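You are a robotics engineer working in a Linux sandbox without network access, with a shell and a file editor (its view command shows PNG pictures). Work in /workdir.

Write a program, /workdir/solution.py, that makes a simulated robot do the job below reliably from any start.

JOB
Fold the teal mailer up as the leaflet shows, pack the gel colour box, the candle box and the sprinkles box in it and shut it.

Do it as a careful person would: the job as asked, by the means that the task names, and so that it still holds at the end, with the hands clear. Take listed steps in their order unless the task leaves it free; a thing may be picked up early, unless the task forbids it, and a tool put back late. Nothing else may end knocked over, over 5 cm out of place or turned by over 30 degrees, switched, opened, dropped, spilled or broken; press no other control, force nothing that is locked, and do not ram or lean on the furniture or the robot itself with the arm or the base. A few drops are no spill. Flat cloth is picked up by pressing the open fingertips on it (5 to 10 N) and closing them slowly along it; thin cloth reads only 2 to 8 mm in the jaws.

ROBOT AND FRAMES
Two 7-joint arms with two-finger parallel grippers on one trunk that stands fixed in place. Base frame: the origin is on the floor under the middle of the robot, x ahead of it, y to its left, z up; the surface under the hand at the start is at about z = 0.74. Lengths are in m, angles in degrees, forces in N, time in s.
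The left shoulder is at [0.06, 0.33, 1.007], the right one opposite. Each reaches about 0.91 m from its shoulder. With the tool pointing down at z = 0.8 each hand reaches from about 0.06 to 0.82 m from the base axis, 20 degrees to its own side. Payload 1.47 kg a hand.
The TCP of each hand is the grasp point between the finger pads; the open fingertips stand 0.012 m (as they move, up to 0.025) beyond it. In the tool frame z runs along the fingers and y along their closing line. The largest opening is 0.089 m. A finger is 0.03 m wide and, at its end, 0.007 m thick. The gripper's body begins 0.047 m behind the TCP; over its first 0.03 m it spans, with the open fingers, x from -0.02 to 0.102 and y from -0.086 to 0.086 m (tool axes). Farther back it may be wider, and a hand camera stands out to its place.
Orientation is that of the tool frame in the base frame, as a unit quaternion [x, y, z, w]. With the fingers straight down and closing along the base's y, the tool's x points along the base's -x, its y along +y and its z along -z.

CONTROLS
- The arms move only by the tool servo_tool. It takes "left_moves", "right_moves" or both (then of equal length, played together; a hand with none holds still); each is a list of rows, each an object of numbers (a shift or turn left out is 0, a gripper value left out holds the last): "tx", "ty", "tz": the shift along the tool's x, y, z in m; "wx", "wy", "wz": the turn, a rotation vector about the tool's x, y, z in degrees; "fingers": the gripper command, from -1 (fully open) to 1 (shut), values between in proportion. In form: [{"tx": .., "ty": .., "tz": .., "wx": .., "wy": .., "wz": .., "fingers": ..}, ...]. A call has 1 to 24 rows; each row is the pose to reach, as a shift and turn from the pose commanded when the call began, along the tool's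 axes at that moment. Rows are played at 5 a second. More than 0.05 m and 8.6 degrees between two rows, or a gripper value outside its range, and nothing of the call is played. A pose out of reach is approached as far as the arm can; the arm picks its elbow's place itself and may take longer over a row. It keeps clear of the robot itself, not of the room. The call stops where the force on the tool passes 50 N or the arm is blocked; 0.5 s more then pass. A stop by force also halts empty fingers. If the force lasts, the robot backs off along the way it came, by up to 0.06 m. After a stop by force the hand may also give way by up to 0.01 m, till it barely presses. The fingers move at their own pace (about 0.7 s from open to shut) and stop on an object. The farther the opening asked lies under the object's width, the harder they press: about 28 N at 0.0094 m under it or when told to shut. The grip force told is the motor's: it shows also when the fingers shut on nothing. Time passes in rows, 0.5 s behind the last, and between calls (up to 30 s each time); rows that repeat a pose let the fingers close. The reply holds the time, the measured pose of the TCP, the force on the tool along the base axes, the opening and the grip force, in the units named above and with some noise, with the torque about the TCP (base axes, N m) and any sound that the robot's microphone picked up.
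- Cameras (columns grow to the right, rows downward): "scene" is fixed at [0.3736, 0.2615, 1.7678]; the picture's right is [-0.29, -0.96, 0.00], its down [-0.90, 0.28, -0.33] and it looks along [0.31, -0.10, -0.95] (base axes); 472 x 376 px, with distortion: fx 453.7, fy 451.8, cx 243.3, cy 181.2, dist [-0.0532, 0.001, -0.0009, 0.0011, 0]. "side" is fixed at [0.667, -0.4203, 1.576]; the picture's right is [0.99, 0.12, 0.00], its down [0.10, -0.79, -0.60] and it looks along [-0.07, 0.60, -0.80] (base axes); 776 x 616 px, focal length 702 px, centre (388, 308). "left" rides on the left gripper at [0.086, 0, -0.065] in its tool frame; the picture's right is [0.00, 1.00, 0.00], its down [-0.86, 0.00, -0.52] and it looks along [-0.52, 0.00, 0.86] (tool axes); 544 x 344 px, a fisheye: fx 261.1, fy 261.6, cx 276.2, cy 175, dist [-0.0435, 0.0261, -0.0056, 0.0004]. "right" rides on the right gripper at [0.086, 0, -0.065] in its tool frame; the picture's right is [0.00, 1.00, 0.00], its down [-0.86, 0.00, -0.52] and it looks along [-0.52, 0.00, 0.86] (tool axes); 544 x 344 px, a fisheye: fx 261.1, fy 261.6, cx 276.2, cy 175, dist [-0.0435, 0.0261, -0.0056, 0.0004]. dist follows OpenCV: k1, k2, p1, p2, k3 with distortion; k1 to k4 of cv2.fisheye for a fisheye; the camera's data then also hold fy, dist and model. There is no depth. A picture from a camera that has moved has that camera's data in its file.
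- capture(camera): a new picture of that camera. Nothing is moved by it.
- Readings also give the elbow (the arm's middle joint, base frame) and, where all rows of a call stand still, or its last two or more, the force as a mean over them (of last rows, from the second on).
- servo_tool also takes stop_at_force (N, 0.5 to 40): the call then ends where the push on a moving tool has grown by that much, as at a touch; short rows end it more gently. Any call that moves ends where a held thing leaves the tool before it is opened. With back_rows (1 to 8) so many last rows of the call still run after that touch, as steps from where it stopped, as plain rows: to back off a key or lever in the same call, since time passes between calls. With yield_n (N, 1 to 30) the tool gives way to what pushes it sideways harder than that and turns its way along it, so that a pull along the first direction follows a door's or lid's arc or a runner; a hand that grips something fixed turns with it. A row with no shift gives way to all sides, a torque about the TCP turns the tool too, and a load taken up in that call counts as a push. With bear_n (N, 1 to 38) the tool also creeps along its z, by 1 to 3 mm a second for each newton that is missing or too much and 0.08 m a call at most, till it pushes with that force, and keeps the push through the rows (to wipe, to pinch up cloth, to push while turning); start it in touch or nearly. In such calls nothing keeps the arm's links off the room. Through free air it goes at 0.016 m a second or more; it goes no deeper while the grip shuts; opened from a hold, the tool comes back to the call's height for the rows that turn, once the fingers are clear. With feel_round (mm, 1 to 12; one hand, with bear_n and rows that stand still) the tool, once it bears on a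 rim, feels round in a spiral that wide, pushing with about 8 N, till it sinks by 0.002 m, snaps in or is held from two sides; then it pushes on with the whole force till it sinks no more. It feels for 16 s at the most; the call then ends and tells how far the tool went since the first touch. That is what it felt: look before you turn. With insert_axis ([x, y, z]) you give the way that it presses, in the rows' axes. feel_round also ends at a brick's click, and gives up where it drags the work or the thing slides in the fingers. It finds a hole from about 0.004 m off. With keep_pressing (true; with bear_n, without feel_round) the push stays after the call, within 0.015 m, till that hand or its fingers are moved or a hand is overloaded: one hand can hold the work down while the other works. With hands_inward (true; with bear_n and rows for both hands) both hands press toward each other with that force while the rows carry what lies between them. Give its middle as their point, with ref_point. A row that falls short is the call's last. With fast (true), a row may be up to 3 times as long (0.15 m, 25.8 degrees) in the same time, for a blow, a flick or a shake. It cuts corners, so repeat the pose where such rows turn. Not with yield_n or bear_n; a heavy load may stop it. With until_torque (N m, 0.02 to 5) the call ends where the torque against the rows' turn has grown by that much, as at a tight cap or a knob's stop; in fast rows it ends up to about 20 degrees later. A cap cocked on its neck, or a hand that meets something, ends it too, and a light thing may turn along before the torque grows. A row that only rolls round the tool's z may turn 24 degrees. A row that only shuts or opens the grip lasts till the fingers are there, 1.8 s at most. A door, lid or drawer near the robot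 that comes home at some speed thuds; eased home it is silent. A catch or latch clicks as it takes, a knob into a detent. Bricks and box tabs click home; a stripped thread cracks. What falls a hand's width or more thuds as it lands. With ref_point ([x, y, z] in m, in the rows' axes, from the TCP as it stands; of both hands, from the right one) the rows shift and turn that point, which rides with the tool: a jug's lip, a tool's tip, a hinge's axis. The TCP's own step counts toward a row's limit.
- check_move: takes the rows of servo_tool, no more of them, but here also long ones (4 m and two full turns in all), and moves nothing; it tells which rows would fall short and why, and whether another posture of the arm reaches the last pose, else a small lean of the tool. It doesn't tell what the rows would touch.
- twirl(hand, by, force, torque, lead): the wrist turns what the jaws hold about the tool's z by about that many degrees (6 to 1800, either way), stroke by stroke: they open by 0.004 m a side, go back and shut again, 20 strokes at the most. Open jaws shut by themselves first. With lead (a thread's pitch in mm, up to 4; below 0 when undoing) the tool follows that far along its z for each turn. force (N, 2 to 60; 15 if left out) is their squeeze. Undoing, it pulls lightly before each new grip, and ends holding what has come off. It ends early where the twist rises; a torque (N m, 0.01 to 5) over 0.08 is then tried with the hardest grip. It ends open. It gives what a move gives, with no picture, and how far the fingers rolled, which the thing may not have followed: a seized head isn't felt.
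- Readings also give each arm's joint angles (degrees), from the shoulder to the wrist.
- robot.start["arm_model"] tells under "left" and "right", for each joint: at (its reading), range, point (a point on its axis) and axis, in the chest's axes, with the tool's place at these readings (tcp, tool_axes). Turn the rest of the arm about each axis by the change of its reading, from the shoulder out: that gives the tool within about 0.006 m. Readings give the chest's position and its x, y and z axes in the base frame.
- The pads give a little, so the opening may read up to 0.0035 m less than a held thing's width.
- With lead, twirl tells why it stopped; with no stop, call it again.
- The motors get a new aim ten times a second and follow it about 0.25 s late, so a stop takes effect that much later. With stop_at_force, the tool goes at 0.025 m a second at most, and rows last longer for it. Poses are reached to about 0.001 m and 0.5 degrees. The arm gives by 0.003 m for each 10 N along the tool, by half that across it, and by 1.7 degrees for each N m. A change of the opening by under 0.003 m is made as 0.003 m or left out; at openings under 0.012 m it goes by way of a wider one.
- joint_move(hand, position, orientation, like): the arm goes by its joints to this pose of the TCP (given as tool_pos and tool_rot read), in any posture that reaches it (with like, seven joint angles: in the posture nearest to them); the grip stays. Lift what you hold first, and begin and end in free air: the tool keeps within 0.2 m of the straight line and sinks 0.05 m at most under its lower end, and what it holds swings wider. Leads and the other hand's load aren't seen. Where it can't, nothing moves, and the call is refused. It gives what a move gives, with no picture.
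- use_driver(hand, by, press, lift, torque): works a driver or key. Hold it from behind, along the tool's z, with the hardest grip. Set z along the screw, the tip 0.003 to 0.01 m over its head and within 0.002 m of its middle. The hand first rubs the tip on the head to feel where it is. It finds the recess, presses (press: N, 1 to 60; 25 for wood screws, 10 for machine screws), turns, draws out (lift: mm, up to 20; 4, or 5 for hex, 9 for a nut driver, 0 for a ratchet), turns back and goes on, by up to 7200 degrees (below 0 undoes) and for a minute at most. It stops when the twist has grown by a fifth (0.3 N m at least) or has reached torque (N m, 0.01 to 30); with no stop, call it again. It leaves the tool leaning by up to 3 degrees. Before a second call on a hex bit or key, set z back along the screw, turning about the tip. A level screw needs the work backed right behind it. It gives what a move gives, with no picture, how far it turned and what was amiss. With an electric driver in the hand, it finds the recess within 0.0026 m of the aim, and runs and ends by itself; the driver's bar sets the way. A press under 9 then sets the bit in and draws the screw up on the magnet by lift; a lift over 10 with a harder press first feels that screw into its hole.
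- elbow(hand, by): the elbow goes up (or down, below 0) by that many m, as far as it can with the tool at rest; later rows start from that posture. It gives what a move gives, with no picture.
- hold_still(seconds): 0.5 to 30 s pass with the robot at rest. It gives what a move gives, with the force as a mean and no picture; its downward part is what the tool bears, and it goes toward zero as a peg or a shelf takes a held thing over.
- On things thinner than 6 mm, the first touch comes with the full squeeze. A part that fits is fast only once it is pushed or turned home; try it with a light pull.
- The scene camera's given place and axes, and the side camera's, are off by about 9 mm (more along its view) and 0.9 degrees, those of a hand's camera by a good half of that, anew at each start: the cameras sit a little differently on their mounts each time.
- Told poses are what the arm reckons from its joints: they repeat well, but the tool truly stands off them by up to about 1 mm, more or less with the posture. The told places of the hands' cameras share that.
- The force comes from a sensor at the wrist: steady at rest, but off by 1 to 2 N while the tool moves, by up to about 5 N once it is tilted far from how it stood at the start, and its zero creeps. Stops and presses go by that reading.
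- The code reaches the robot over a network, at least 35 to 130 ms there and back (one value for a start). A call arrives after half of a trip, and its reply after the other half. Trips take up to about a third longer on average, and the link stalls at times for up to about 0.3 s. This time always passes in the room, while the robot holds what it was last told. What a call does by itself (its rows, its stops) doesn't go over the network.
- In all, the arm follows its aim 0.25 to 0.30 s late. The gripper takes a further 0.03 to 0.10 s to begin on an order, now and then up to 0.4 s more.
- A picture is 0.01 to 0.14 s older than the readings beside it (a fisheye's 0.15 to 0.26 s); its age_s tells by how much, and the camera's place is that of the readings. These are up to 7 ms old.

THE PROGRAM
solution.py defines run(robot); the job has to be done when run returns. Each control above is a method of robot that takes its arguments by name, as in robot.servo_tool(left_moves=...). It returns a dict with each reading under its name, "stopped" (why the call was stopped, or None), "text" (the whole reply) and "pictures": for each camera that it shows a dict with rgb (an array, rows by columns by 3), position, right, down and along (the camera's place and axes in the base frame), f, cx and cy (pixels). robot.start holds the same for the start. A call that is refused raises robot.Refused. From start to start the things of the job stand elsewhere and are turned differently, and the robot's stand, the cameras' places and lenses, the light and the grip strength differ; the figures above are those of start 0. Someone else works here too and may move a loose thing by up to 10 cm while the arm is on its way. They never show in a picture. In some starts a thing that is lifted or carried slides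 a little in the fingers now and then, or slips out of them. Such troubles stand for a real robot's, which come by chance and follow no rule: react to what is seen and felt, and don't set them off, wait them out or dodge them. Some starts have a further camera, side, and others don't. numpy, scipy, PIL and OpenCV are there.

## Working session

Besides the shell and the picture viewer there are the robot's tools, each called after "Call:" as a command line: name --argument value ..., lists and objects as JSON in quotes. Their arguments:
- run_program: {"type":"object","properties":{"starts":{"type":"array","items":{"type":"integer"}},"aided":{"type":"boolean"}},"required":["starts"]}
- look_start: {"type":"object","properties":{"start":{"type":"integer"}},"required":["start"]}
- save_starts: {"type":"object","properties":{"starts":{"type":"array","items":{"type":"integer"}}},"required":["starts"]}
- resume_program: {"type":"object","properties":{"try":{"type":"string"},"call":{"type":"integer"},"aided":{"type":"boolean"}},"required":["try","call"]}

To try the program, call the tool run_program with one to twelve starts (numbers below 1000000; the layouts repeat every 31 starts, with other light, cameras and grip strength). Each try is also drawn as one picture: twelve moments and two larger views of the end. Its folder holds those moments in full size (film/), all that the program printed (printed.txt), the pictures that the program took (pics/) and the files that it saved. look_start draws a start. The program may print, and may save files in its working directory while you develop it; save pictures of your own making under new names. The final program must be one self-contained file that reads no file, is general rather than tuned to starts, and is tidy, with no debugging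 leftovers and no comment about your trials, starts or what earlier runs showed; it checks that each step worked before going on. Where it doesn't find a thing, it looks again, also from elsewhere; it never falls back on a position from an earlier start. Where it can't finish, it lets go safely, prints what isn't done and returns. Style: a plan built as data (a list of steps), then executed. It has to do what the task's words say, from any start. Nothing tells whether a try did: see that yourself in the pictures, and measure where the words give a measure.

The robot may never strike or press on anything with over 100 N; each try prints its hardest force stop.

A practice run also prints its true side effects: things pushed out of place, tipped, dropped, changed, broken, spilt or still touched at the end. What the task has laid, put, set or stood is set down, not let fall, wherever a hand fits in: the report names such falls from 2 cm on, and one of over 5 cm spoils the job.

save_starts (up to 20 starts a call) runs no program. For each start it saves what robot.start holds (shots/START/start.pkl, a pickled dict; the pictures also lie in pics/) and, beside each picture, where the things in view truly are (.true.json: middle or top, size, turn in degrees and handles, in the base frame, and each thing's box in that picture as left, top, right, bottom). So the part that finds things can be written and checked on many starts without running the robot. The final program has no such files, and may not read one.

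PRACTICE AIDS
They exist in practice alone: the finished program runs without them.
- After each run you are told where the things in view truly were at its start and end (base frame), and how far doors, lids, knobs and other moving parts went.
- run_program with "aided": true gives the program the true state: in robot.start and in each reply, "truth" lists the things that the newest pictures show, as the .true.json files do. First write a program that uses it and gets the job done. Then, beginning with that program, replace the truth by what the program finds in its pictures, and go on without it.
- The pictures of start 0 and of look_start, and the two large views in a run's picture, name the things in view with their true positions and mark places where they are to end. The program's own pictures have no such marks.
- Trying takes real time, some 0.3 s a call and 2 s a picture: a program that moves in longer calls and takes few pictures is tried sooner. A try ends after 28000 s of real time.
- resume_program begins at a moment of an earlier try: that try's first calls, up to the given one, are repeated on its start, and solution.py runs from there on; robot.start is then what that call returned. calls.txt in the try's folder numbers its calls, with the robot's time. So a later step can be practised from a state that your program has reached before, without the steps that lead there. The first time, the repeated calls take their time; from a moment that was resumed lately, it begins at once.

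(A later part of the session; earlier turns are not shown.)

```bash
cd /workdir/src; ls; wc -l a_core.py b_*.py c_job.py d_dev.py; cat c_job.py
```

```text
a_core.py
b_1model.py
b_2vision.py
b_3things.py
b_4bench.py
c_job.py
clear.py
d_dev.py
dv
e_truth.py
edit.py
fake.py
jl
last
lg
mk
mos
rs
sm
sw
vlib.py
x.py
  275 a_core.py
   92 b_1model.py
  223 b_2vision.py
  125 b_3things.py
  170 b_4bench.py
  520 c_job.py
  122 d_dev.py
 1527 total


# ------------------------------------------------------------------------------------- steps

FRONT_WALL, BACK_WALL = ("wall", FRONT), ("wall", BACK)
TILTED, PRESSING, TUCKING = attitude(front=20), attitude(right=-12), attitude(right=60, front=25)
WALL = 9.5  # the thickness of a locked side wall
GRIP_HEIGHT = 7.5  # of the fingertips over the underside of a small box
ELBOW_ROOM = [(205, 0, 0), (205, 90, 0)]  # to be free beside the tray while the hand fetches the boxes
LOOKOUTS = [(440, -140), (480, -300), (600, -150), (380, -40)]


class Job(Bench):
    def survey(self):
        """Find the flat blank, and use it to learn how the cameras sit on their mounts."""
        stops = []
        for stands in SURVEY:
            for side, stand in zip(HAND, stands):
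                self.arms.travel(side, overhead(*stand))
            stops.append(self.eyes.shoot())
        views = sum(stops, [])
        self.eyes.learn_tints(views)
        self.eyes.develop(views)
        rough = search(views, search(stops[-1], Frame(520, 170, -90), {}, 240, 180), {}, 30, 12)
        frame, _ = fit(views, rough, {}, {"x": 20, "y": 20, "yaw": 8}, 30, self.eyes.mounts)
        require(all(agreement(stop, frame, {}) > 0.85 for stop in stops), "the flat mailer was not found")
        self.frame, self.room = frame, Room(views, frame)

    # The front and back walls

    def pry_side(self, side, front):
        """Lift the free edge of a side wall by friction and bend it till it stays up."""
        R = attitude(right=6.5 * side, front=front)
        outer = int(np.sign(R[0, 1])) * side

        def pad(x, z):
            return self.at([side * x, -14 * bool(front), z], R, 72, outer, -bool(front))

        if self.angle("inner", side) > 18:
            return
        self.approach(side, lambda: pad(259, 60))
        self.go(side, pad(259, 8))
        self.arms.tare(side)
        for z in (-0.5, -1.5, -2.5):
            self.go(side, pad(258, z), step=4)
            if self.arms.force(side)[2] > 2.5:
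                break
        for radius in np.arange(69, 62, -1.5):
            self.go(side, pad(176 + radius, z), step=3)
            if side * self.frame.R[:, 0] @ self.arms.force(side) > 6.5:
                break
        self.go(side, [pad(176 + radius * c, z + 69.5 * s) for c, s in map(cos_sin, range(4, 77, 8))])
        self.go(side, [pad(196, 86), pad(262, 86)])
        self.angles["top", side] = 4
        self.confirm(("inner", side), 29, 18)

    def take_handle(self):
        """Bend up the left inner wall, sweep it upright with one pad and pinch it."""
        if self.angle(BACK_WALL) > 25:
            return
        away = self.outward(RIGHT, self.frame.to_base([70, 0, 0]))
        aside = np.interp(self.frame.yaw, [-20, 20], [0, 1])
        R = rot(X, 34 * aside) @ rot(np.cross(away, Z), 20 * (1 - aside)) @ attitude(away)
        self.arms.travel(LEFT, self.at([-215, 0, 110], attitude(), OPEN))
        self.pin(RIGHT, [70, 0], self.frame.R.T @ R, 24)
        self.pry_side(LEFT, 0)
        R = attitude()
        sweep = [(260, 86), (260, 7), (246, 7), (240, 20), (231, 30), (215, 38), (195, 40)]
        self.go(LEFT, [self.at([-x, 0, z], R, 80 if x > 220 else 60, -1) for x, z in sweep]
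                + [self.at([-178, 0, 40], R, 30)], step=30)
        self.pinch(LEFT, self.at([-178, 0, 40], R), CARD)
        self.angles.update({("outer", LEFT): 7, ("top", LEFT): 18, ("inner", LEFT): 65})
        self.go(RIGHT, [self.raised(RIGHT, 100 * Z), BASE.pose([520, -130, 150], attitude(X))])
        self.holder = LEFT

    def drag(self):
        """Bring the blank, by its handle, to where both hands can work on it."""
        if self.angle(BACK_WALL) > 25:
            return
        self.look()
        options = [(Frame(x, y, -90 - max(0, x + 0.28 * y - 530) / 6),
                    abs(x - 485) + abs(y - 245) / 2 + 5 * max(0, self.room.edge + 135 - x))
                   for x in range(445, 526, 10) for y in range(125, 336, 10) if not 170 < y < 220]
        self.slide(LEFT, self.room.choose(options, self.footprint()))
        require(self.look() < 30, "the mailer did not follow the hand")

    def under_lid(self, end, angle):
        """The right hand's pose under the lid's wing, with the blank's tail turned up round a crease of the floor."""
        (c, s), radius = cos_sin(angle), 228 - end * HALF_DEPTH
        R = attitude(right=np.interp(angle, [30, 100], [75, 55]), front=np.interp(angle, [60, 100], [0, -8]))
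        return self.at([114, end * HALF_DEPTH + radius * c + 16 * s, radius * s - 17 * c], R)

    def lift_tail(self):
        """Tip the blank up by its handle, and slip the right fingers under the lid."""
        if self.angle(BACK_WALL) > 25:
            return
        kinked = self.angle(FRONT_WALL) > 18
        pivot, tip = ([0, -HALF_DEPTH, 0], 22) if kinked else ([0, -134, 0], 18)
        grip, rest = self.arms.aim[LEFT], self.under_lid(FRONT, 13)
        self.arms.move({LEFT: [grip, self.frame.turned(grip, pivot, X, tip)],
                        RIGHT: [self.beside(rest, [65, 0, 70]), self.beside(rest, [65, 0, 0])]}, step=30)
        self.go(RIGHT, rest, step=15)
        self.go(LEFT, self.frame.turned(grip, pivot, X, tip / 2), step=15)
        self.go(LEFT, [self.raised(LEFT, [0, 0, 0], 30)] + [self.raised(LEFT, [-15, 0, 0], OPEN)] * 2
                + [self.raised(LEFT, [-20, 0, 70], OPEN)])
        self.angles.update({("outer", LEFT): 0, ("top", LEFT): 6, ("inner", LEFT): 37})

    def kink_front(self):
        """Pin the front wall and lift the rest, so that the wall's edge is left standing off the table."""
        if self.angle(FRONT_WALL) > 18 or self.angle(BACK_WALL) > 25:
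            return
        self.pin(LEFT, [35, -100], attitude(X), 22, looking=False)
        self.go(RIGHT, [self.under_lid(FRONT, a) for a in (25, 35, 45, 55, 65, 74)], step=30)
        self.go(RIGHT, [self.under_lid(FRONT, a) for a in (62, 50, 40, 31)], step=30)
        self.go(LEFT, self.raised(LEFT, 65 * Z), step=20)
        self.go(RIGHT, [self.under_lid(FRONT, a) for a in (20, 13)], step=20)

    def raise_back(self):
        """Push the back wall well past upright and keep it there, as the card springs back."""
        R = attitude(right=42, front=-8)

        def push(angle):
            return self.behind(BACK_WALL, [80, 122], {BACK_WALL: angle}, R)

        if self.angle(BACK_WALL) > 25:
            start = self.under_lid(BACK, 22)
            self.go(RIGHT, [self.beside(start, [120, 0, 100]), self.beside(start, [70, 0, 0]), start])
        self.pin(LEFT, [50, -35], attitude(X, right=-5, front=6), 27, over=60, looking=False)
        self.angles.update({BACK_WALL: max(15, self.angle(BACK_WALL)), "lid": 8, ("wing", RIGHT): 10})
        self.confirm(FRONT_WALL, 30, 15)
        self.go(RIGHT, [self.under_lid(BACK, a) for a in range(30, 101, 10)])
        self.angles.update({"lid": 7, ("wing", RIGHT): 3})
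        self.confirm(BACK_WALL, 95, 75)
        self.go(RIGHT, self.behind("lid", [100, 220], {BACK_WALL: 108, "lid": 3}, R), step=20)
        self.go(RIGHT, push(106), step=15)
        self.go(RIGHT, [push(a) for a in (114, 122, 129, 135, 141)])
        self.arms.wait(30)
        self.go(RIGHT, [push(a) for a in (125, 110, 95)])
        self.go(RIGHT, [self.raised(RIGHT, [10, 50, 0]), self.raised(RIGHT, [140, 50, 30]),
                        self.at([215, 20, 60], attitude(right=42))], step=30)
        self.angles["lid"] = -10
        self.confirm(BACK_WALL, 72, 60)

    def pin_floor(self, side):
        """Let this hand take over holding the floor down."""
        if self.holder == side:
            return
        if self.holder:
            self.go(-side, [self.raised(-side, 30 * Z), self.at([-side * 200, -10, 100], attitude(right=35))]
                    if side == LEFT else [self.raised(LEFT, [0, -10, 70]), self.at([-35, -152, 80], attitude(X))])
        if side == LEFT:
            self.pin(LEFT, [-60, 0], attitude(-X, right=-5), 25)
        else:
            self.go(RIGHT, self.at([215, 10, 70], attitude(right=42)))
            self.pin(RIGHT, [82, 20], attitude(right=42), 30, over=25)

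    def raise_front(self):
        R = attitude(X)

        def push(angle):
            return self.behind(FRONT_WALL, [-35, -122], {FRONT_WALL: angle}, R)

        self.approach(LEFT, lambda: self.at([-35, -152, 80], R))
        self.go(LEFT, self.at([-35, -152, 6], R))
        sweep = [(143, 6), (140, 11), (133, 23), (125, 33), (115, 42), (99, 51), (81, 55)]
        self.go(LEFT, [self.at([-35, -y, z], R) for y, z in sweep], step=12)
        self.go(LEFT, [push(a) for a in (100, 110, 120, 130, 138)])
        self.arms.wait(30)
        self.go(LEFT, [push(a) for a in (125, 110, 95)] + [self.at([-35, -100, z], R) for z in (60, 100)])
        self.confirm(FRONT_WALL, 80, 65)

    # The ears

    def lay_handle_back(self):
        R = attitude(-X, right=-8)
        self.turn_hand(LEFT, R)
        way = [(165, 110), (165, 52), (195, 48), (212, 34), (222, 18), (226, 8)]
        self.go(LEFT, [self.at([-x, -10, z], R) for x, z in way], step=20)
        self.go(LEFT, [self.at([-215, -10, z], R) for z in (40, 100)], step=20)
        self.angles.update({("top", LEFT): 3, ("inner", LEFT): 18})
        self.look()

    def fold_ear(self, side, end):
        ear = "ear", side, end
        R = attitude(side * X, right=side * (24 if end == BACK else 12), front=24 if end == BACK else 0)

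        def push(angle):
            radius = np.interp(angle, [0, 70, 140], [56, 44, 40])
            return self.behind(ear, [side * (105 + radius), end * np.interp(angle, [70, 130], [107, 88])], {ear: angle}, R)

        if self.angle(ear) > 72:
            return
        start = self.beside(push(0), [0, end * 14, 0])
        if end == BACK:
            self.go(side, [self.at([side * 215, 0, 100], R), self.beside(start, [side * 45, 0, 45]), start])
        else:
            self.go(side, [self.beside(start, [0, 0, 60]), start])
        self.go(side, [push(a) for a in range(0, 161, 16)])
        self.arms.wait(3)
        self.go(side, [push(135), push(115), self.beside(push(100), [side * 25, -22 * (end == BACK), 60])], step=20)
        self.confirm(ear, 88, 72)

    # The side walls

    def pry_right(self):
        self.go(RIGHT, self.at([215, -60, 120], attitude(X + Y, front=15), OPEN))
        self.pry_side(RIGHT, 26)

    def pull_walls_up(self):
        """Draw the front and back walls upright with a fingertip on each right ear, and clamp the left ears."""
        R = attitude(X)
        self.go(RIGHT, [self.at(tip, R, OPEN) for tip in ([215, -20, 110], [108, 5, 110], [108, 5, 88])])
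        self.go(RIGHT, [self.at([108, 5, 70], R, OPEN), self.at([108, -3, 58], R, 42)], step=4)
        self.angles.update({FRONT_WALL: 87, BACK_WALL: 87})
        self.go(LEFT, self.raised(LEFT, 105 * Z))
        other_way_round = self.frame.origin[1] < 200  # this hold is near the ends of the wrist's roll
        self.turn_hand(LEFT, rot(Z, 35 * other_way_round) @ HOLDING)
        self.clamp(LEFT, 2, 6.2, CARD)
        self.go(RIGHT, self.raised(RIGHT, 50 * Z, OPEN))
        self.turn_hand(RIGHT, attitude(front=17))
        self.slide(LEFT, self.room_near(535, 130 if other_way_round else 210, -103))
        self.bear_down(LEFT, self.arms.aim[LEFT], 18)

    def hold_right_wall(self):
        self.turn_hand(RIGHT, HOLDING)
        self.clamp(RIGHT, 2, 30, WALL)
        self.let_go(LEFT)
        self.turn_hand(LEFT, attitude(front=17))
        self.slide(RIGHT, self.room_near(555, 120, -97))
        self.bear_down(RIGHT, self.arms.aim[RIGHT], 18)

    def rolling(self, side, x, z, lean=0, width=0):
        """The pose with the back of the inner fingertip this far from the middle and this high."""
        turn = rot(Y, side * lean)
        return self.at([side * x, 0, z] + 7 * side * turn[:, 0], turn @ attitude(front=17), width, -side)

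    def astride(self, side, inner, outer):
        """The pose with the tips of the two pads at these (distance from the middle, height)."""
        (dx, dz), (x, z) = np.subtract(outer, inner), np.add(outer, inner) / 2
        return self.at([side * x, 0, z], rot(Y, -side * np.degrees(np.arctan2(dz, dx))) @ TILTED, np.hypot(dx, dz))

    def raise_side(self, side):
        """Lift the side wall over the ears, and end with a finger on either side of it."""
        self.look()
        for step, way in ((48, [(262, 100), (262, 10)]),
                          (15, [(247, 10), (240, 20, 5), (231, 30, 15), (215, 32, 30), (198, 28, 42), (184, 26, 45)]),
                          (15, [(174, 44, 38), (161, 62, 25)]),
                          (15, [(146, 77, 15), (122, 89, 8)]),
                          (8, [(106, 93, 0, 30), (96, 95, 0, 74), (90, 96, 25, 74), (80, 98, 47, 74)])):
            self.go(side, [self.rolling(side, *point) for point in way], step=step)
        self.go(side, [self.astride(side, (67, 93), (118, 40)), self.astride(side, (65, 87), (116, 39))], step=8)
        self.angles.update({("top", side): 14, ("inner", side): 70})
        self.confirm(("outer", side), 90, 70)

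    def roll_side(self, side):
        """Close the inner wall down over the ears and press till its tabs click into the floor."""
        self.go(side, [self.astride(side, *tips) for tips in (
            ((66, 78), (114, 38)), ((68, 58), (113, 36)), ((80, 40), (112, 32)), ((97, 28), (111, 28)))], step=6, turn=5)
        self.arms.heard, self.arms.zero[side] = "", np.zeros(3)
        self.go(side, [self.at([side * 104.8, 0, 23], TILTED, 8)] * 2)
        self.go(side, [self.at([side * 104.8, 0, 12], TILTED, 8)] * 2, step=4)
        for force in (24, 30, 35, 39, 42, 42, 43):
            if "click" not in self.arms.heard:
                self.press_harder(side, force)
        require("click" in self.arms.heard, "the tabs did not click")
        self.locked |= {(name, side) for name in ("outer", "top", "inner")} | {("ear", side, FRONT), ("ear", side, BACK)}
        self.angles.update(dict.fromkeys(self.locked, 90))

    def press_top(self, side):
        """Press the rolled edge of a side wall flat, so that its tabs sit deep in their slots."""
        self.let_go(side)
        touch = self.frame.touching([side * 102, 0, HEIGHT + 1], Z, self.frame.R.T @ self.arms.aim[side].R)
        self.go(side, [shifted(touch, 12 * Z)] * 2)
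        self.arms.tare(side)
        self.bear_down(side, touch, 14)
        self.go(side, shifted(touch, 20 * Z))

    def set_tray(self, free=()):
        """Bring the tray near, with these points beside it free, unless it stands there."""
        self.turn_hand(LEFT, attitude(-X, right=-55))
        goal = self.room_near(480, 130, -90, free, farthest=230)
        if self.holder != RIGHT:
            self.look()
            if np.linalg.norm(goal.origin - self.frame.origin) < 30 and abs(wrap(goal.yaw - self.frame.yaw)) < 8:
                return
            self.turn_hand(RIGHT, HOLDING)
            self.clamp(RIGHT, 2, 30, WALL)
        self.go(RIGHT, self.arms.measured(RIGHT)._replace(width=0))
        self.slide(RIGHT, goal)
        self.let_go(RIGHT)

    # Packing

    def find(self, name):
        """Where a small box lies, and on what; the hand looks from one place after another."""
        item = ITEMS[name]
        for x, y in LOOKOUTS + [self.frame.to_base([0, -40, 0])[:2]]:
            self.go(RIGHT, overhead(x, y, 190, 150))
            for view in self.eyes.views(("right", "scene")):
                place = locate(view, item, BOARD, [540, -70], 420)
                if place:
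                    return place, footing(view, item, place)
        raise Failed(f"the {name} was not found")

    def grip_on(self, item, place, foot):
        R = attitude(X, right=8)
        if place.R[:, 0] @ rot(Z, 75) @ self.outward(RIGHT, place.origin) < 0:
            R = rot(Z, 180) @ R
        return place.pose([0, 0, foot + GRIP_HEIGHT], R, item.width)

    def in_tray(self, place):
        return np.all(np.abs(self.frame.to_local(place.origin)[:2]) < [80, 40])

    def pick(self, name):
        item = ITEMS[name]
        place, foot = self.find(name)
        if self.in_tray(place):
            return
        for height in (70, 35):
            self.go(RIGHT, shifted(self.grip_on(item, place, foot), height * Z, 80))
            view, = self.eyes.views(["right"])
            place = locate(view, item, foot, place.origin, 150)
            require(place, f"the {name} is no longer where it was seen")
            foot = footing(view, item, place)
        grip = self.grip_on(item, place, foot)._replace(width=item.width + 20)
        self.go(RIGHT, [shifted(grip, 35 * Z), shifted(grip, 24 * Z)])
        require(not self.arms.feel(RIGHT, grip, 7), f"the fingers met something beside the {name}")
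        self.go(RIGHT, [grip._replace(width=item.width - 12)] * 3)
        require(abs(self.arms.width(RIGHT) - item.width) < 4, f"the fingers missed the {name}")

    def put_in(self, name, x):
        """Set the box down in the tray, this far to the right of the middle."""
        item, opening = ITEMS[name], self.arms.aim[RIGHT].width

        def over(x, y, z, turn=0):
            return self.at([x, y, z], rot(Z, turn) @ HOLDING, item.width)._replace(width=opening)

        if opening > item.width:
            return
        self.go(RIGHT, [self.raised(RIGHT, 25 * Z), over(290, -15, 40, -40)], step=30, carrying=True)
        self.look()
        self.go(RIGHT, [over(190, -10, 92), over(x, 0, 92)], step=30, carrying=True)
        self.look()
        tip = self.arms.aim[RIGHT].p + tip_reach(item.width) * self.arms.aim[RIGHT].R[:, 2]
        held = locate(*self.eyes.views(["right"]), item, 92 - GRIP_HEIGHT, tip, 60)
        y = 4 - ((held.origin - tip) @ self.frame.R[:, 1] if held else 0)
        require(self.arms.width(RIGHT) > item.width - 5, f"the {name} slipped out")
        self.go(RIGHT, [over(x, y, 92), over(x, y, 42)], step=30, carrying=True)
        require(self.arms.feel(RIGHT, over(x, y, CARD), 3), "the floor of the mailer was not felt")
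        self.go(RIGHT, [self.raised(RIGHT, z * Z, item.width + 5) for z in (0, 0, 30)], step=15)
        self.go(RIGHT, self.at([0, -5, 90], HOLDING, 70))

    def seen_in_tray(self, name):
        """Where the box lies in the tray, in the mailer's frame."""
        for x in (0, -40, 40):
            self.go(RIGHT, self.at([x, -10, 130], HOLDING, OPEN))
            place = locate(*self.eyes.views(["right"]), ITEMS[name], CARD, self.frame.origin, 120)
            if place and self.in_tray(place):
                return self.frame.to_local(place.origin)
        raise Failed(f"the {name} is not in the mailer")

    def push_aside(self, name, goal):
        """Push the box on till its middle is at X = `goal`, which leaves a gap at the wall for the lid's wing."""
        side, offset = np.sign(goal), ITEMS[name].width / 2 + 7
        for _ in range(2):
            x, y, _ = self.seen_in_tray(name)
            if side * (goal - x) < 3 or side * x < -30:
                return
            start, end = x - side * (offset + 10), goal - side * offset
            self.go(RIGHT, [self.at([start, y, z], HOLDING) for z in (90, 30)])
            if not self.arms.feel(RIGHT, self.at([start, y, 15], HOLDING), 5):
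                self.go(RIGHT, [self.at([x, y, 15], HOLDING) for x in (end, end, end - side * 9)], step=8)
            self.go(RIGHT, self.raised(RIGHT, 80 * Z))

    def pinch_lid(self):
        def grip(width=0):
            turn, shift = folded(self.angles)["lid"]
            return self.at(turn @ [-78, 222, CARD / 2] + shift, attitude(-X, right=-55), width)

        self.go(RIGHT, self.at([150, -40, 170], HOLDING))
        self.approach(LEFT, lambda: backed(grip(50), 90))
        self.go(LEFT, [backed(grip(50), 80), grip(40)], step=20)
        self.pinch(LEFT, grip(), CARD)
        self.go(LEFT, self.at([-78, HALF_DEPTH, 157], attitude(-X, right=-55)), step=5)
        self.angles["lid"] = 90 - self.angle(BACK_WALL)
        self.holder = LEFT

    def fold_flap(self):
        def push(angle):
            R = attitude(X, right=30, front=np.interp(angle, [0, 90, 165], [-3, 10, 30]))
            return self.behind("flap", [20, 264.5 + 50], {"flap": angle}, R)

        self.turn_hand(RIGHT, attitude(X, right=30))
        self.look()
        start = self.beside(push(0), 14 * Y)
        self.go(RIGHT, [self.beside(start, [200, 10, 20]), start])
        self.go(RIGHT, [push(a) for a in range(0, 145, 12)])
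        self.arms.wait(15)
        self.go(RIGHT, [push(a) for a in (125, 105, 80)] + [self.beside(push(80), [120, -20, 40])])
        self.confirm("flap", 85, 68)

    def fold_wing(self, side):
        wing = "wing", side

        def push(angle):
            R = attitude(side * X, right=side * 60, front=np.interp(angle, [0, 90, 160], [-5, 5, 25]))
            return self.behind(wing, [side * (96.3 + 47), 202], {wing: angle}, R)

        start = self.beside(push(0), 14 * Y)
        self.go(side, [self.beside(start, [side * 90, -40, 40]), self.beside(start, [side * 60, 0, 20]), start])
        self.go(side, [push(a) for a in range(0, 161, 16)])
        self.arms.wait(8)
        self.go(side, [push(a) for a in (135, 115, 95)] + [self.beside(push(95), [side * 70, 0, 20])])
        self.confirm(wing, 90, 76)

    def hold_beside_wing(self):
        R = attitude(-Y, front=20)
        self.turn_hand(RIGHT, R)
        self.go(RIGHT, self.at([150, -60, 110], R, 50))
        self.clamp(RIGHT, -22, 30, WALL, R)
        self.let_go(LEFT)
        self.look("lid")

    def lower_lid(self):
        """Ride the crease between lid and flap down, till the wings have entered the tray."""
        def on_crease(angle, press):
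            turn, shift = folded({**self.angles, "lid": angle})["lid"]
            return self.at(turn @ [-30, 264.5, CARD / 2] + shift + (CARD / 2 - press) * Z, PRESSING)

        self.turn_hand(LEFT, PRESSING)
        self.approach(LEFT, lambda: [self.beside(on_crease(0, 0), [-150, 0, 40]), on_crease(self.angle("lid"), -30)])
        start = self.angle("lid")
        self.go(LEFT, on_crease(start, -8))
        self.go(LEFT, [on_crease(a, 2) for a in np.linspace(start, max(start, 5), 4)], step=4)
        if self.holder == RIGHT:
            self.let_go(RIGHT)
            self.go(RIGHT, self.at([190, -80, 130], attitude(-Y, front=20)))
        self.turn_hand(RIGHT, TUCKING)
        self.go(LEFT, [on_crease(a, 2) for a in np.linspace(max(start, 5), 54, 11)])
        self.confirm("lid", 53, 42)

    def on_lid(self, angle, radius=70):
        return shifted(self.behind("lid", [-15, 134.8 + radius], {"lid": angle}, PRESSING), -2 * Z)

    def tuck(self):
        """Keep the flap bent in with the right hand while the left brings its edge down behind the front wall."""
        def on_flap(lid, flap, radius):
            return self.behind("flap", [20, 264.5 + radius], {"lid": lid, "flap": flap}, TUCKING)

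        self.go(LEFT, [self.on_lid(54, 125), self.on_lid(54)], step=10)
        self.look("flap")
        lid, flap = self.angle("lid"), self.angle("flap")
        start = on_flap(lid, flap - 22, 38)
        self.go(RIGHT, [self.beside(start, [180, -20, 10]), self.beside(start, [0, -20, 10]), start])
        self.go(RIGHT, [on_flap(lid, a, 38) for a in np.linspace(flap - 10, 118, 6)])
        course = [(58, 118, 38), (62, 118, 37), (66, 117, 33), (70, 114, 28), (74, 110, 24)]
        self.arms.move({LEFT: [self.on_lid(stage[0]) for stage in course],
                        RIGHT: [on_flap(*stage) for stage in course]}, step=4)
        self.go(RIGHT, [self.raised(RIGHT, [0, -40, 5]), self.raised(RIGHT, [120, -40, 160])], step=20)

    def press_home(self):
        self.go(LEFT, self.on_lid(82), step=4)
        self.bear_down(LEFT, self.on_lid(89), 15)
        require(self.arms.measured(LEFT).p[2] < self.on_lid(84).p[2], "the lid does not go down")
        self.go(LEFT, self.raised(LEFT, 100 * Z), step=15)
        self.angles["flap"] = 89

    def inspect(self):
        """See from the side that the lid has stayed down."""
        self.turn_hand(RIGHT, attitude())
        self.view_from(LEFT, 100, 45)
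        self.confirm("lid", 90, 84)


PLAN = [
    ("find the mailer", [(Job.survey,)]),
    ("raise the back wall", [(Job.take_handle,), (Job.drag,), (Job.lift_tail,), (Job.kink_front,), (Job.raise_back,)]),
    ("raise the front wall", [(Job.pin_floor, RIGHT), (Job.raise_front,)]),
    ("fold the left ears in", [(Job.pin_floor, RIGHT), (Job.lay_handle_back,),
                               (Job.fold_ear, LEFT, BACK), (Job.fold_ear, LEFT, FRONT)]),
    ("fold the right ears in", [(Job.pin_floor, LEFT), (Job.fold_ear, RIGHT, BACK), (Job.fold_ear, RIGHT, FRONT)]),
    ("lock the right side wall", [(Job.pin_floor, LEFT), (Job.pry_right,), (Job.pull_walls_up,),
                                  (Job.raise_side, RIGHT), (Job.roll_side, RIGHT), (Job.press_top, RIGHT)]),
    ("lock the left side wall", [(Job.hold_right_wall,), (Job.raise_side, LEFT), (Job.roll_side, LEFT),
                                 (Job.press_top, LEFT)]),
    ("set the tray in place", [(Job.set_tray, ELBOW_ROOM)]),
    ("pack the gel colour box", [(Job.pick, "gel colour box"), (Job.put_in, "gel colour box", -24),
                                 (Job.push_aside, "gel colour box", -60)]),
    ("pack the candle box", [(Job.pick, "candle box"), (Job.put_in, "candle box", 24),
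                             (Job.push_aside, "candle box", 62)]),
    ("pack the sprinkles box", [(Job.pick, "sprinkles box"), (Job.put_in, "sprinkles box", 2),
                                (Job.seen_in_tray, "sprinkles box")]),
    ("fold the flap and the right wing", [(Job.set_tray,), (Job.pinch_lid,), (Job.fold_flap,), (Job.fold_wing, RIGHT)]),
    ("fold the left wing", [(Job.hold_beside_wing,), (Job.fold_wing, LEFT)]),
    ("shut the lid", [(Job.lower_lid,), (Job.tuck,), (Job.press_home,), (Job.inspect,)]),
]


def carry_out(job, name, steps):
    """Do one part of the plan; after a mishap let go, look again and begin that part anew."""
    for attempt in range(3):
        try:
            if attempt and job.frame:
                job.take_stock()
            for action, *arguments in steps:
                action(job, *arguments)
            return True
        except (Failed, job.arms.robot.Refused) as trouble:
            print(f"Could not {name}: {trouble}")
            job.withdraw()
    return False


def run(robot):
    job = Job(robot)
    for number, (name, steps) in enumerate(PLAN):
        if not carry_out(job, name, steps):
            print("Not done: " + "; ".join(name for name, _ in PLAN[number:]))
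            return
    print("The mailer is folded, packed and shut.")
```

```bash
cd /workdir/src; cat a_core.py b_4bench.py
```

```text
"""Fold the teal mailer, pack three small boxes in it and shut it.

Lengths are in mm, angles in degrees and forces in N. The mailer's frame has its origin on the
table under the middle of the floor panel, X to the right, Y toward the lid and Z up.
"""
import re
import time
from collections import namedtuple
from contextlib import suppress

import cv2
import numpy as np
from scipy.ndimage import map_coordinates
from scipy.optimize import least_squares
from scipy.spatial.transform import Rotation

X, Y, Z = np.eye(3)
LEFT, RIGHT = -1, 1
HAND = {LEFT: "left", RIGHT: "right"}
OPEN = 89.0
TABLE = 740.0
JOINT_GIVE = np.array([0.3, 1.0, 1.5, 1.1, 0.5, 0.7, 0.0])  # mrad for each N m

Pose = namedtuple("Pose", "p R width")


class Failed(Exception):
    """A step did not work."""


def require(condition, complaint):
    if not condition:
        raise Failed(complaint)


# ---------------------------------------------------------------------------------- geometry

def unit(v):
    v = np.asarray(v, float)
    return v / np.linalg.norm(v)


def rot(axis, degrees):
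    return Rotation.from_rotvec(unit(axis) * np.radians(degrees)).as_matrix()


def turn_between(A, B):
    """The rotation vector, in degrees and in A's axes, that takes A to B."""
    return Rotation.from_matrix(A.T @ B).as_rotvec(degrees=True)


def cos_sin(degrees):
    return np.cos(np.radians(degrees)), np.sin(np.radians(degrees))


def wrap(degrees, period=360):
    return (degrees + period / 2) % period - period / 2


def attitude(camera=Y, right=0.0, front=0.0):
    """Fingers down and the camera toward `camera`, then the wrist leant to the right and the front."""
    x = unit(camera)
    return rot(Y, right) @ rot(X, front) @ np.stack([x, np.cross(-Z, x), -Z], axis=1)


def tip_reach(width):
    """How far the fingertips stand beyond the TCP at this opening."""
    return np.sqrt(55.0 ** 2 - (width / 2 - 9) ** 2) - 30.04


class Frame:
    """A place and heading on the table."""

    def __init__(self, x, y, yaw):
        self.origin, self.yaw, self.R = np.array([x, y, TABLE]), yaw, rot(Z, yaw)

    def to_base(self, points):
        return np.asarray(points, float) @ self.R.T + self.origin

    def to_local(self, points):
        return (np.asarray(points, float) - self.origin) @ self.R

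    def pose(self, tip, R, width=0.0, finger=0, edge=0):
        """The tool pose that puts a point of the fingertips at `tip`.

        `finger` (-1, 0, 1 along the tool's y) picks a pad or the middle between the two, and
        `edge` (along the tool's x) picks a corner of the tip or its middle.
        """
        R = self.R @ R
        return Pose(self.to_base(tip) - R @ [15.5 * edge, finger * width / 2, tip_reach(width)], R, width)

    def touching(self, point, normal, R):
        """The tool pose in which the shut fingertips touch the card at `point`, from the side of `normal`."""
        reach = CARD / 2 + 15.5 * abs(normal @ R[:, 0]) + 7 * abs(normal @ R[:, 1])
        return self.pose(point + reach * normal, R)

    def turned(self, pose, pivot, axis, degrees):
        """`pose` carried round an axis of this frame."""
        Q, pivot = rot(self.R @ axis, degrees), self.to_base(pivot)
        return Pose(pivot + Q @ (pose.p - pivot), Q @ pose.R, pose.width)

    def carried(self, pose, other):
        """`pose` as it stands once this frame has been moved onto `other`."""
        return Pose(other.to_base(self.to_local(pose.p)), other.R @ self.R.T @ pose.R, pose.width)


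BASE = Frame(0, 0, 0)


def shifted(pose, by, width=None):
    return Pose(pose.p + by, pose.R, pose.width if width is None else width)


def backed(pose, distance):
    return shifted(pose, -distance * pose.R[:, 2])


# -------------------------------------------------------------------------------------- arms

class Chain:
    """The kinematics of one arm, from the model that the robot gives."""

    def __init__(self, start, hand):
        model = start["arm_model"][hand]
        chest, at = np.array(start["chest axes"]), np.array(start["chest position"])
        self.q0 = np.array(model["at"])
        self.low, self.high = np.array(model["range"]).T
        self.points = (np.array(model["point"]) @ chest + at) * 1000
        self.axes = np.array([unit(a @ chest) for a in np.array(model["axis"])])
        self.p0 = (np.array(model["tcp"]) @ chest + at) * 1000
        self.R0 = Rotation.from_quat(start[hand + "_tool_rot"]).as_matrix()

    def forward(self, q):
        """The tool's place and axes, and how its place and turn follow each joint."""
        R, t, points, axes = np.eye(3), np.zeros(3), [], []
        turns = Rotation.from_rotvec(self.axes * np.radians(q - self.q0)[:, None]).as_matrix()
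        for axis, point, Q in zip(self.axes, self.points, turns):
            points.append(R @ point + t)
            axes.append(R @ axis)
            t, R = t + R @ (point - Q @ point), R @ Q
        p = R @ self.p0 + t
        return p, R @ self.R0, np.cross(axes, p - points).T, np.array(axes).T

    def solve(self, pose, q, rounds=60, elbow_up=0.05):
        """Joint angles for `pose` from the guess `q`, and by how much they miss it."""
        for _ in range(rounds):
            p, R, moves, turns = self.forward(q)
            error = np.r_[(pose.p - p) / 1000, 0.3 * Rotation.from_matrix(pose.R @ R.T).as_rotvec()]
            J = np.r_[moves / 1000, 0.3 * turns, elbow_up * np.eye(7)[2:3]]
            wanted = np.r_[error, -elbow_up * np.radians(q[2])]
            change = np.degrees(np.linalg.solve(J.T @ J + 1e-4 * np.eye(7), J.T @ wanted))
            if np.abs(change).max() < 0.01:
                break
            q = q + change * min(1, 15 / np.abs(change).max())
        return q, np.linalg.norm(error) * 1000

    def posture(self, pose):
        """The plain elbow-up posture for `pose`, and by how much it misses it."""
        wrist = backed(pose, 250).p - self.points[0]
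        q = np.array([np.degrees(np.arctan2(wrist[1], wrist[0])) * self.axes[0, 2], 10, 0, 110, 0, 60, 0])
        R = self.forward(q)[1]
        roll = np.degrees(np.arctan2(R[:, 1] @ pose.R[:, 0], R[:, 0] @ pose.R[:, 0]))
        q[6] = roll * np.sign(self.axes[6] @ self.R0[:, 2])
        q, miss = self.solve(pose, q)
        q[::2] = wrap(q[::2])
        return q, miss


class Arms:
    """Both arms, driven through lists of poses in the base frame."""

    def __init__(self, robot):
        self.robot, self.reading = robot, robot.start
        self.chain = {side: Chain(robot.start, name) for side, name in HAND.items()}
        self.aim = {side: self.measured(side) for side in HAND}
        self.zero = {side: np.zeros(3) for side in HAND}
        self.heard = ""

    def read(self, side, what):
        return np.array(self.reading[f"{HAND[side]}_{what}"], float)

    def width(self, side):
        return float(self.read(side, "grip_width")) * 1000

    def measured(self, side):
        R = Rotation.from_quat(self.read(side, "tool_rot")).as_matrix()
        return Pose(self.read(side, "tool_pos") * 1000, R, self.width(side))

    def take_aim_from_readings(self, *sides):
        for side in sides:
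            self.aim[side] = self.measured(side)._replace(width=self.aim[side].width)

    def tare(self, side):
        self.zero[side] = self.read(side, "force")

    def force(self, side):
        return self.read(side, "force") - self.zero[side]

    def give(self, side, force):
        """How far an arm yields to this force on its tool."""
        levers = self.chain[side].forward(self.read(side, "joint angles"))[2] / 1000
        return levers * JOINT_GIVE @ levers.T @ force + 0.12 * force

    def row(self, side, pose):
        aim = self.aim[side]
        values = np.r_[aim.R.T @ (pose.p - aim.p) / 1000, turn_between(aim.R, pose.R),
                       np.clip(1 - 2 * pose.width / OPEN, -1, 1)]
        return dict(zip(("tx", "ty", "tz", "wx", "wy", "wz", "fingers"), map(float, values)))

    def subdivide(self, ways, step, turn):
        """Paths of equal length through each hand's poses, in rows of at most `step` and `turn`."""
        paths = {side: [self.aim[side]] for side in ways}
        for i in range(max(map(len, ways.values()))):
            legs = {side: (paths[side][-1], way[min(i, len(way) - 1)]) for side, way in ways.items()}
            rows = max(max(np.linalg.norm(b.p - a.p) / step, np.linalg.norm(turn_between(a.R, b.R)) / turn)
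                       for a, b in legs.values())
            for side, (a, b) in legs.items():
                twist = turn_between(a.R, b.R)
                for f in np.linspace(0, 1, max(1, int(np.ceil(rows - 1e-6))) + 1)[1:]:
                    R = a.R @ Rotation.from_rotvec(twist * f, degrees=True).as_matrix()
                    paths[side].append(Pose(a.p + f * (b.p - a.p), R, a.width + f * (b.width - a.width)))
        return {side: path[1:] for side, path in paths.items()}

    def move(self, ways, step=48.0, turn=8.4, carrying=False):
        """Take each hand in `ways` through its pose or list of poses, all in time with each other.

        A call also stops when card slides off the fingers, or when a jolt reaches the hand that holds
        still. Then both hands go on to where they were meant to be.
        """
        ways = {side: way if isinstance(way, list) else [way] for side, way in ways.items()}
        harmless = [HAND[side] + " hand" for side in HAND if side not in ways] + ["held thing left"] * (not carrying)
        stops = 0
        while all(ways.values()):
            paths = self.subdivide(ways, step, turn)
            self.reading = self.robot.servo_tool(
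                **{HAND[side] + "_moves": [self.row(side, pose) for pose in path[:20]] for side, path in paths.items()})
            self.heard += self.reading["text"]
            self.aim.update({side: path[:20][-1] for side, path in paths.items()})
            ways = {side: path[20:] for side, path in paths.items()}
            stopped = self.reading["stopped"]
            if stopped:
                row, stops = re.search(r"row (\d+)", stopped), stops + 1
                ways = {side: paths[side][int(row[1]) - 1:] if row and side in paths else [self.aim[side]] for side in HAND}
                self.take_aim_from_readings(*HAND)
                require(row and stops < 4 and any(words in stopped for words in harmless), stopped)
            elif "out of reach" in self.reading["text"]:
                short = max(np.linalg.norm(self.aim[side].p - self.measured(side).p) for side in paths)
                self.take_aim_from_readings(*paths)
                require(short < 8, "a pose is out of reach")

    def feel(self, side, pose, force):
        """Go slowly toward `pose`, and tell whether the hand met this force on the way."""
        rows = [self.row(side, between) for between in self.subdivide({side: [pose]}, 3, 3)[side]]
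        self.reading = self.robot.servo_tool(**{HAND[side] + "_moves": rows}, stop_at_force=force)
        self.aim[side] = pose
        if self.reading["stopped"]:
            self.take_aim_from_readings(*HAND)
        return bool(self.reading["stopped"])

    def travel(self, side, pose):
        """Go to a pose in free air by the joints, ending in the plain posture."""
        chain = self.chain[side]
        like = np.clip(chain.posture(pose)[0], chain.low, chain.high)
        try:
            self.reading = self.robot.joint_move(
                hand=HAND[side], position=(pose.p / 1000).tolist(),
                orientation=Rotation.from_matrix(pose.R).as_quat().tolist(), like=like.tolist())
        except self.robot.Refused:
            self.move({side: pose})
            return
        self.take_aim_from_readings(side)
        require(not self.reading["stopped"], self.reading["stopped"])

    def wait(self, seconds):
        self.reading = self.robot.hold_still(seconds=float(seconds))


# ----------------------------------------------------------------------- handling the mailer

HOLDING = attitude(-Y, front=8)

SURVEY = [  # where the two hands look from: x, y, height and the heading of the camera
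    ((340, 330, 190, -150), (330, -90, 250, 170)),
    ((560, 360, 240, 25), (550, -40, 170, -20)),
    ((400, 420, 250, 120), (440, -110, 240, -100)),
]


def overhead(x, y, height, heading):
    return BASE.pose([x, y, height], attitude(rot(Z, heading) @ X), OPEN)


class Bench:
    """What is known of the mailer, and the moves that many steps share."""

    def __init__(self, robot):
        self.arms, self.eyes = Arms(robot), Eyes(robot)
        self.frame = self.room = self.holder = None
        self.angles, self.locked = {}, set()

    def angle(self, *fold):
        return self.angles.get(fold if len(fold) > 1 else fold[0], 0)

    def look(self, *changed):
        """Bring the mailer's place and folds up to date, and tell how far it has moved."""
        views, before = self.eyes.views(), self.frame
        result = track(views, before, self.angles, changed, self.locked)
        if result[0] < 0.8:
            elsewhere = track(views, search(views, before, self.angles, 130, 42), self.angles, changed, self.locked)
            result = elsewhere if elsewhere[0] > result[0] + 0.1 else result
        require(result[0] > 0.5, "the mailer does not look as it should")
        _, self.frame, self.angles = result
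        return np.linalg.norm(self.frame.origin - before.origin) + 2 * abs(wrap(self.frame.yaw - before.yaw))

    def confirm(self, fold, expected, least):
        """Check by sight that a fold has stayed."""
        self.angles[fold] = expected
        self.look(fold)
        require(self.angles[fold] >= least, f"the fold {fold} stands at only {self.angles[fold]:.0f} degrees")

    def at(self, *args):
        return self.frame.pose(*args)

    def go(self, side, way, **pace):
        self.arms.move({side: way}, **pace)

    def beside(self, pose, by):
        return shifted(pose, self.frame.R @ by)

    def raised(self, side, by, width=None):
        return shifted(self.arms.aim[side], self.frame.R @ by, width)

    def behind(self, panel, point, angles, R):
        """The pose that touches the outer face of `panel`, at this point of the flat blank, under these folds."""
        turn, shift = folded({**self.angles, **angles})[panel]
        return self.frame.touching(turn @ [*point, CARD / 2] + shift, -turn[:, 2], R)

    def outward(self, side, point):
        """The level direction from a shoulder to a point."""
        return unit((point - self.arms.chain[side].points[0]) * [1, 1, 0])

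    def approach(self, side, way, looking=True):
        """Follow `way()` to just short of the mailer, and anew if the mailer then turns out to stand elsewhere."""
        for _ in range(3):
            self.go(side, way())
            self.arms.tare(side)
            if not looking or self.look() < 10:
                return
        raise Failed("the mailer does not stay in place")

    def press_harder(self, side, force):
        """Shift the aim of a hand that is in touch, so that it presses straight down with this force."""
        missing = force * Z - self.arms.force(side)
        self.go(side, [shifted(self.arms.aim[side], -self.arms.give(side, missing))] * 3, step=4)

    def bear_down(self, side, touch, force):
        """From just above `touch`, press straight down there and stay."""
        self.go(side, [touch] + [shifted(touch, -self.arms.give(side, force * Z) - Z)] * 3, step=7)
        for _ in range(5):
            if abs(self.arms.force(side)[2] - force) < 0.2 * force:
                return
            self.press_harder(side, force)
        require(self.arms.force(side)[2] > 0.6 * force, "the hand did not come to bear on the mailer")

    def pin(self, side, spot, R, force, over=100, looking=True):
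        """Pin the card to the table at `spot`, coming over from where the hand is at this height."""
        def touch(height):
            return shifted(self.frame.touching(np.r_[spot, CARD / 2], Z, R), height * Z)

        self.approach(side, lambda: [self.raised(side, max(0, touch(over).p[2] - self.arms.aim[side].p[2]) * Z),
                                     touch(over), touch(22)], looking)
        self.bear_down(side, touch(0), force)
        require(self.arms.measured(side).p[2] < touch(6).p[2], "the card does not lie on the table")
        self.holder = side

    def pinch(self, side, grip, thickness):
        self.go(side, [grip] * 3, step=20)
        require(abs(self.arms.width(side) - thickness) < 0.6 * thickness, "the fingers missed the card")

    def clamp(self, side, y, z, thickness, R=HOLDING):
        """Pinch what stands upright at this side of the floor, from above."""
        self.approach(side, lambda: backed(self.at([side * 105, y, z], R, 50), 95 - z))
        self.go(side, [backed(self.at([side * 105, y, z], R, 40), depth) for depth in (80 - z, 0)], step=20)
        self.pinch(side, self.at([side * 105, y, z], R), thickness)
        self.holder = side

    def let_go(self, side):
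        here = self.arms.measured(side)._replace(width=35)
        self.go(side, [here._replace(width=self.arms.aim[side].width), here, here, backed(here, 85)])
        if self.holder == side:
            self.holder = None

    def turn_hand(self, side, R):
        """Go up and aside into free air and take a new attitude there, in the arm's plain posture."""
        aim = self.arms.aim[side]
        aside = self.at([side * 290, -20, 200], attitude(aim.R[:, 0] @ self.frame.R * [1, 1, 0]), aim.width)
        self.go(side, [shifted(aim, max(0, aside.p[2] - aim.p[2]) * Z), aside])
        self.arms.travel(side, aside._replace(R=self.frame.R @ R))

    def footprint(self):
        """The low parts of the mailer, with room for a finger beside each side wall that is still to be raised."""
        points = SHAPE.place(BASE, self.angles)[0][::2] - BASE.origin
        fingers = [(side * 272, y, 0) for side in HAND for y in (-30, 0, 30) if ("outer", side) not in self.locked]
        return np.array([*points[points[:, 2] < 40], *fingers])

    def room_near(self, x, y, yaw, also=(), farthest=310):
        """The nearest place that has room for the mailer, and for these further points of its frame."""
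        options = [(Frame(x + dx, y + dy, yaw), abs(dx) + abs(dy) / 2)
                   for dx in range(-30, 31, 10) for dy in range(-30, farthest - y + 1, 10)]
        return self.room.choose(options, np.array([*self.footprint(), *also]))

    def slide(self, side, goal):
        """Take the mailer, which this hand has hold of, over the table to `goal`."""
        path = self.room.path(self.frame, goal, self.footprint())
        self.go(side, [self.frame.carried(self.arms.aim[side], frame) for frame in path], step=20, turn=5)
        self.frame = goal

    def withdraw(self):
        """Let go of everything without dropping it, and take both hands up and aside."""
        self.holder = None
        for side in sorted(HAND, key=lambda side: np.linalg.norm(self.arms.read(side, "force"))):
            with suppress(Failed, self.arms.robot.Refused):
                self.go(side, self.arms.measured(side)._replace(width=self.arms.aim[side].width))
                width = self.arms.width(side)
                for _ in range(3 * (width > max(40, self.arms.aim[side].width + 5))):
                    if self.arms.feel(side, shifted(self.arms.aim[side], -65 * Z), 3):
                        break
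                here = self.arms.aim[side]._replace(width=min(OPEN, width + 14) if width > 1.5 else 0)
                low = here.p[2] < TABLE + 190
                self.go(side, [here, here, backed(here, 90 * low)], step=20)
        for side in HAND if self.frame else ():
            with suppress(Failed, self.arms.robot.Refused):
                self.turn_hand(side, attitude())

    def view_from(self, side, height, lean):
        self.turn_hand(side, attitude(side * X))
        self.go(side, self.at([side * 205, 0, height], attitude(side * X, right=side * lean), OPEN))

    def take_stock(self):
        """See anew, from both sides, where the mailer is and how all its folds stand."""
        for side in HAND:
            self.view_from(side, 160, 22)
        self.look(*(fold for fold in PANELS if fold != "floor" and fold not in self.locked))
        for side in HAND:
            self.turn_hand(side, attitude())
```

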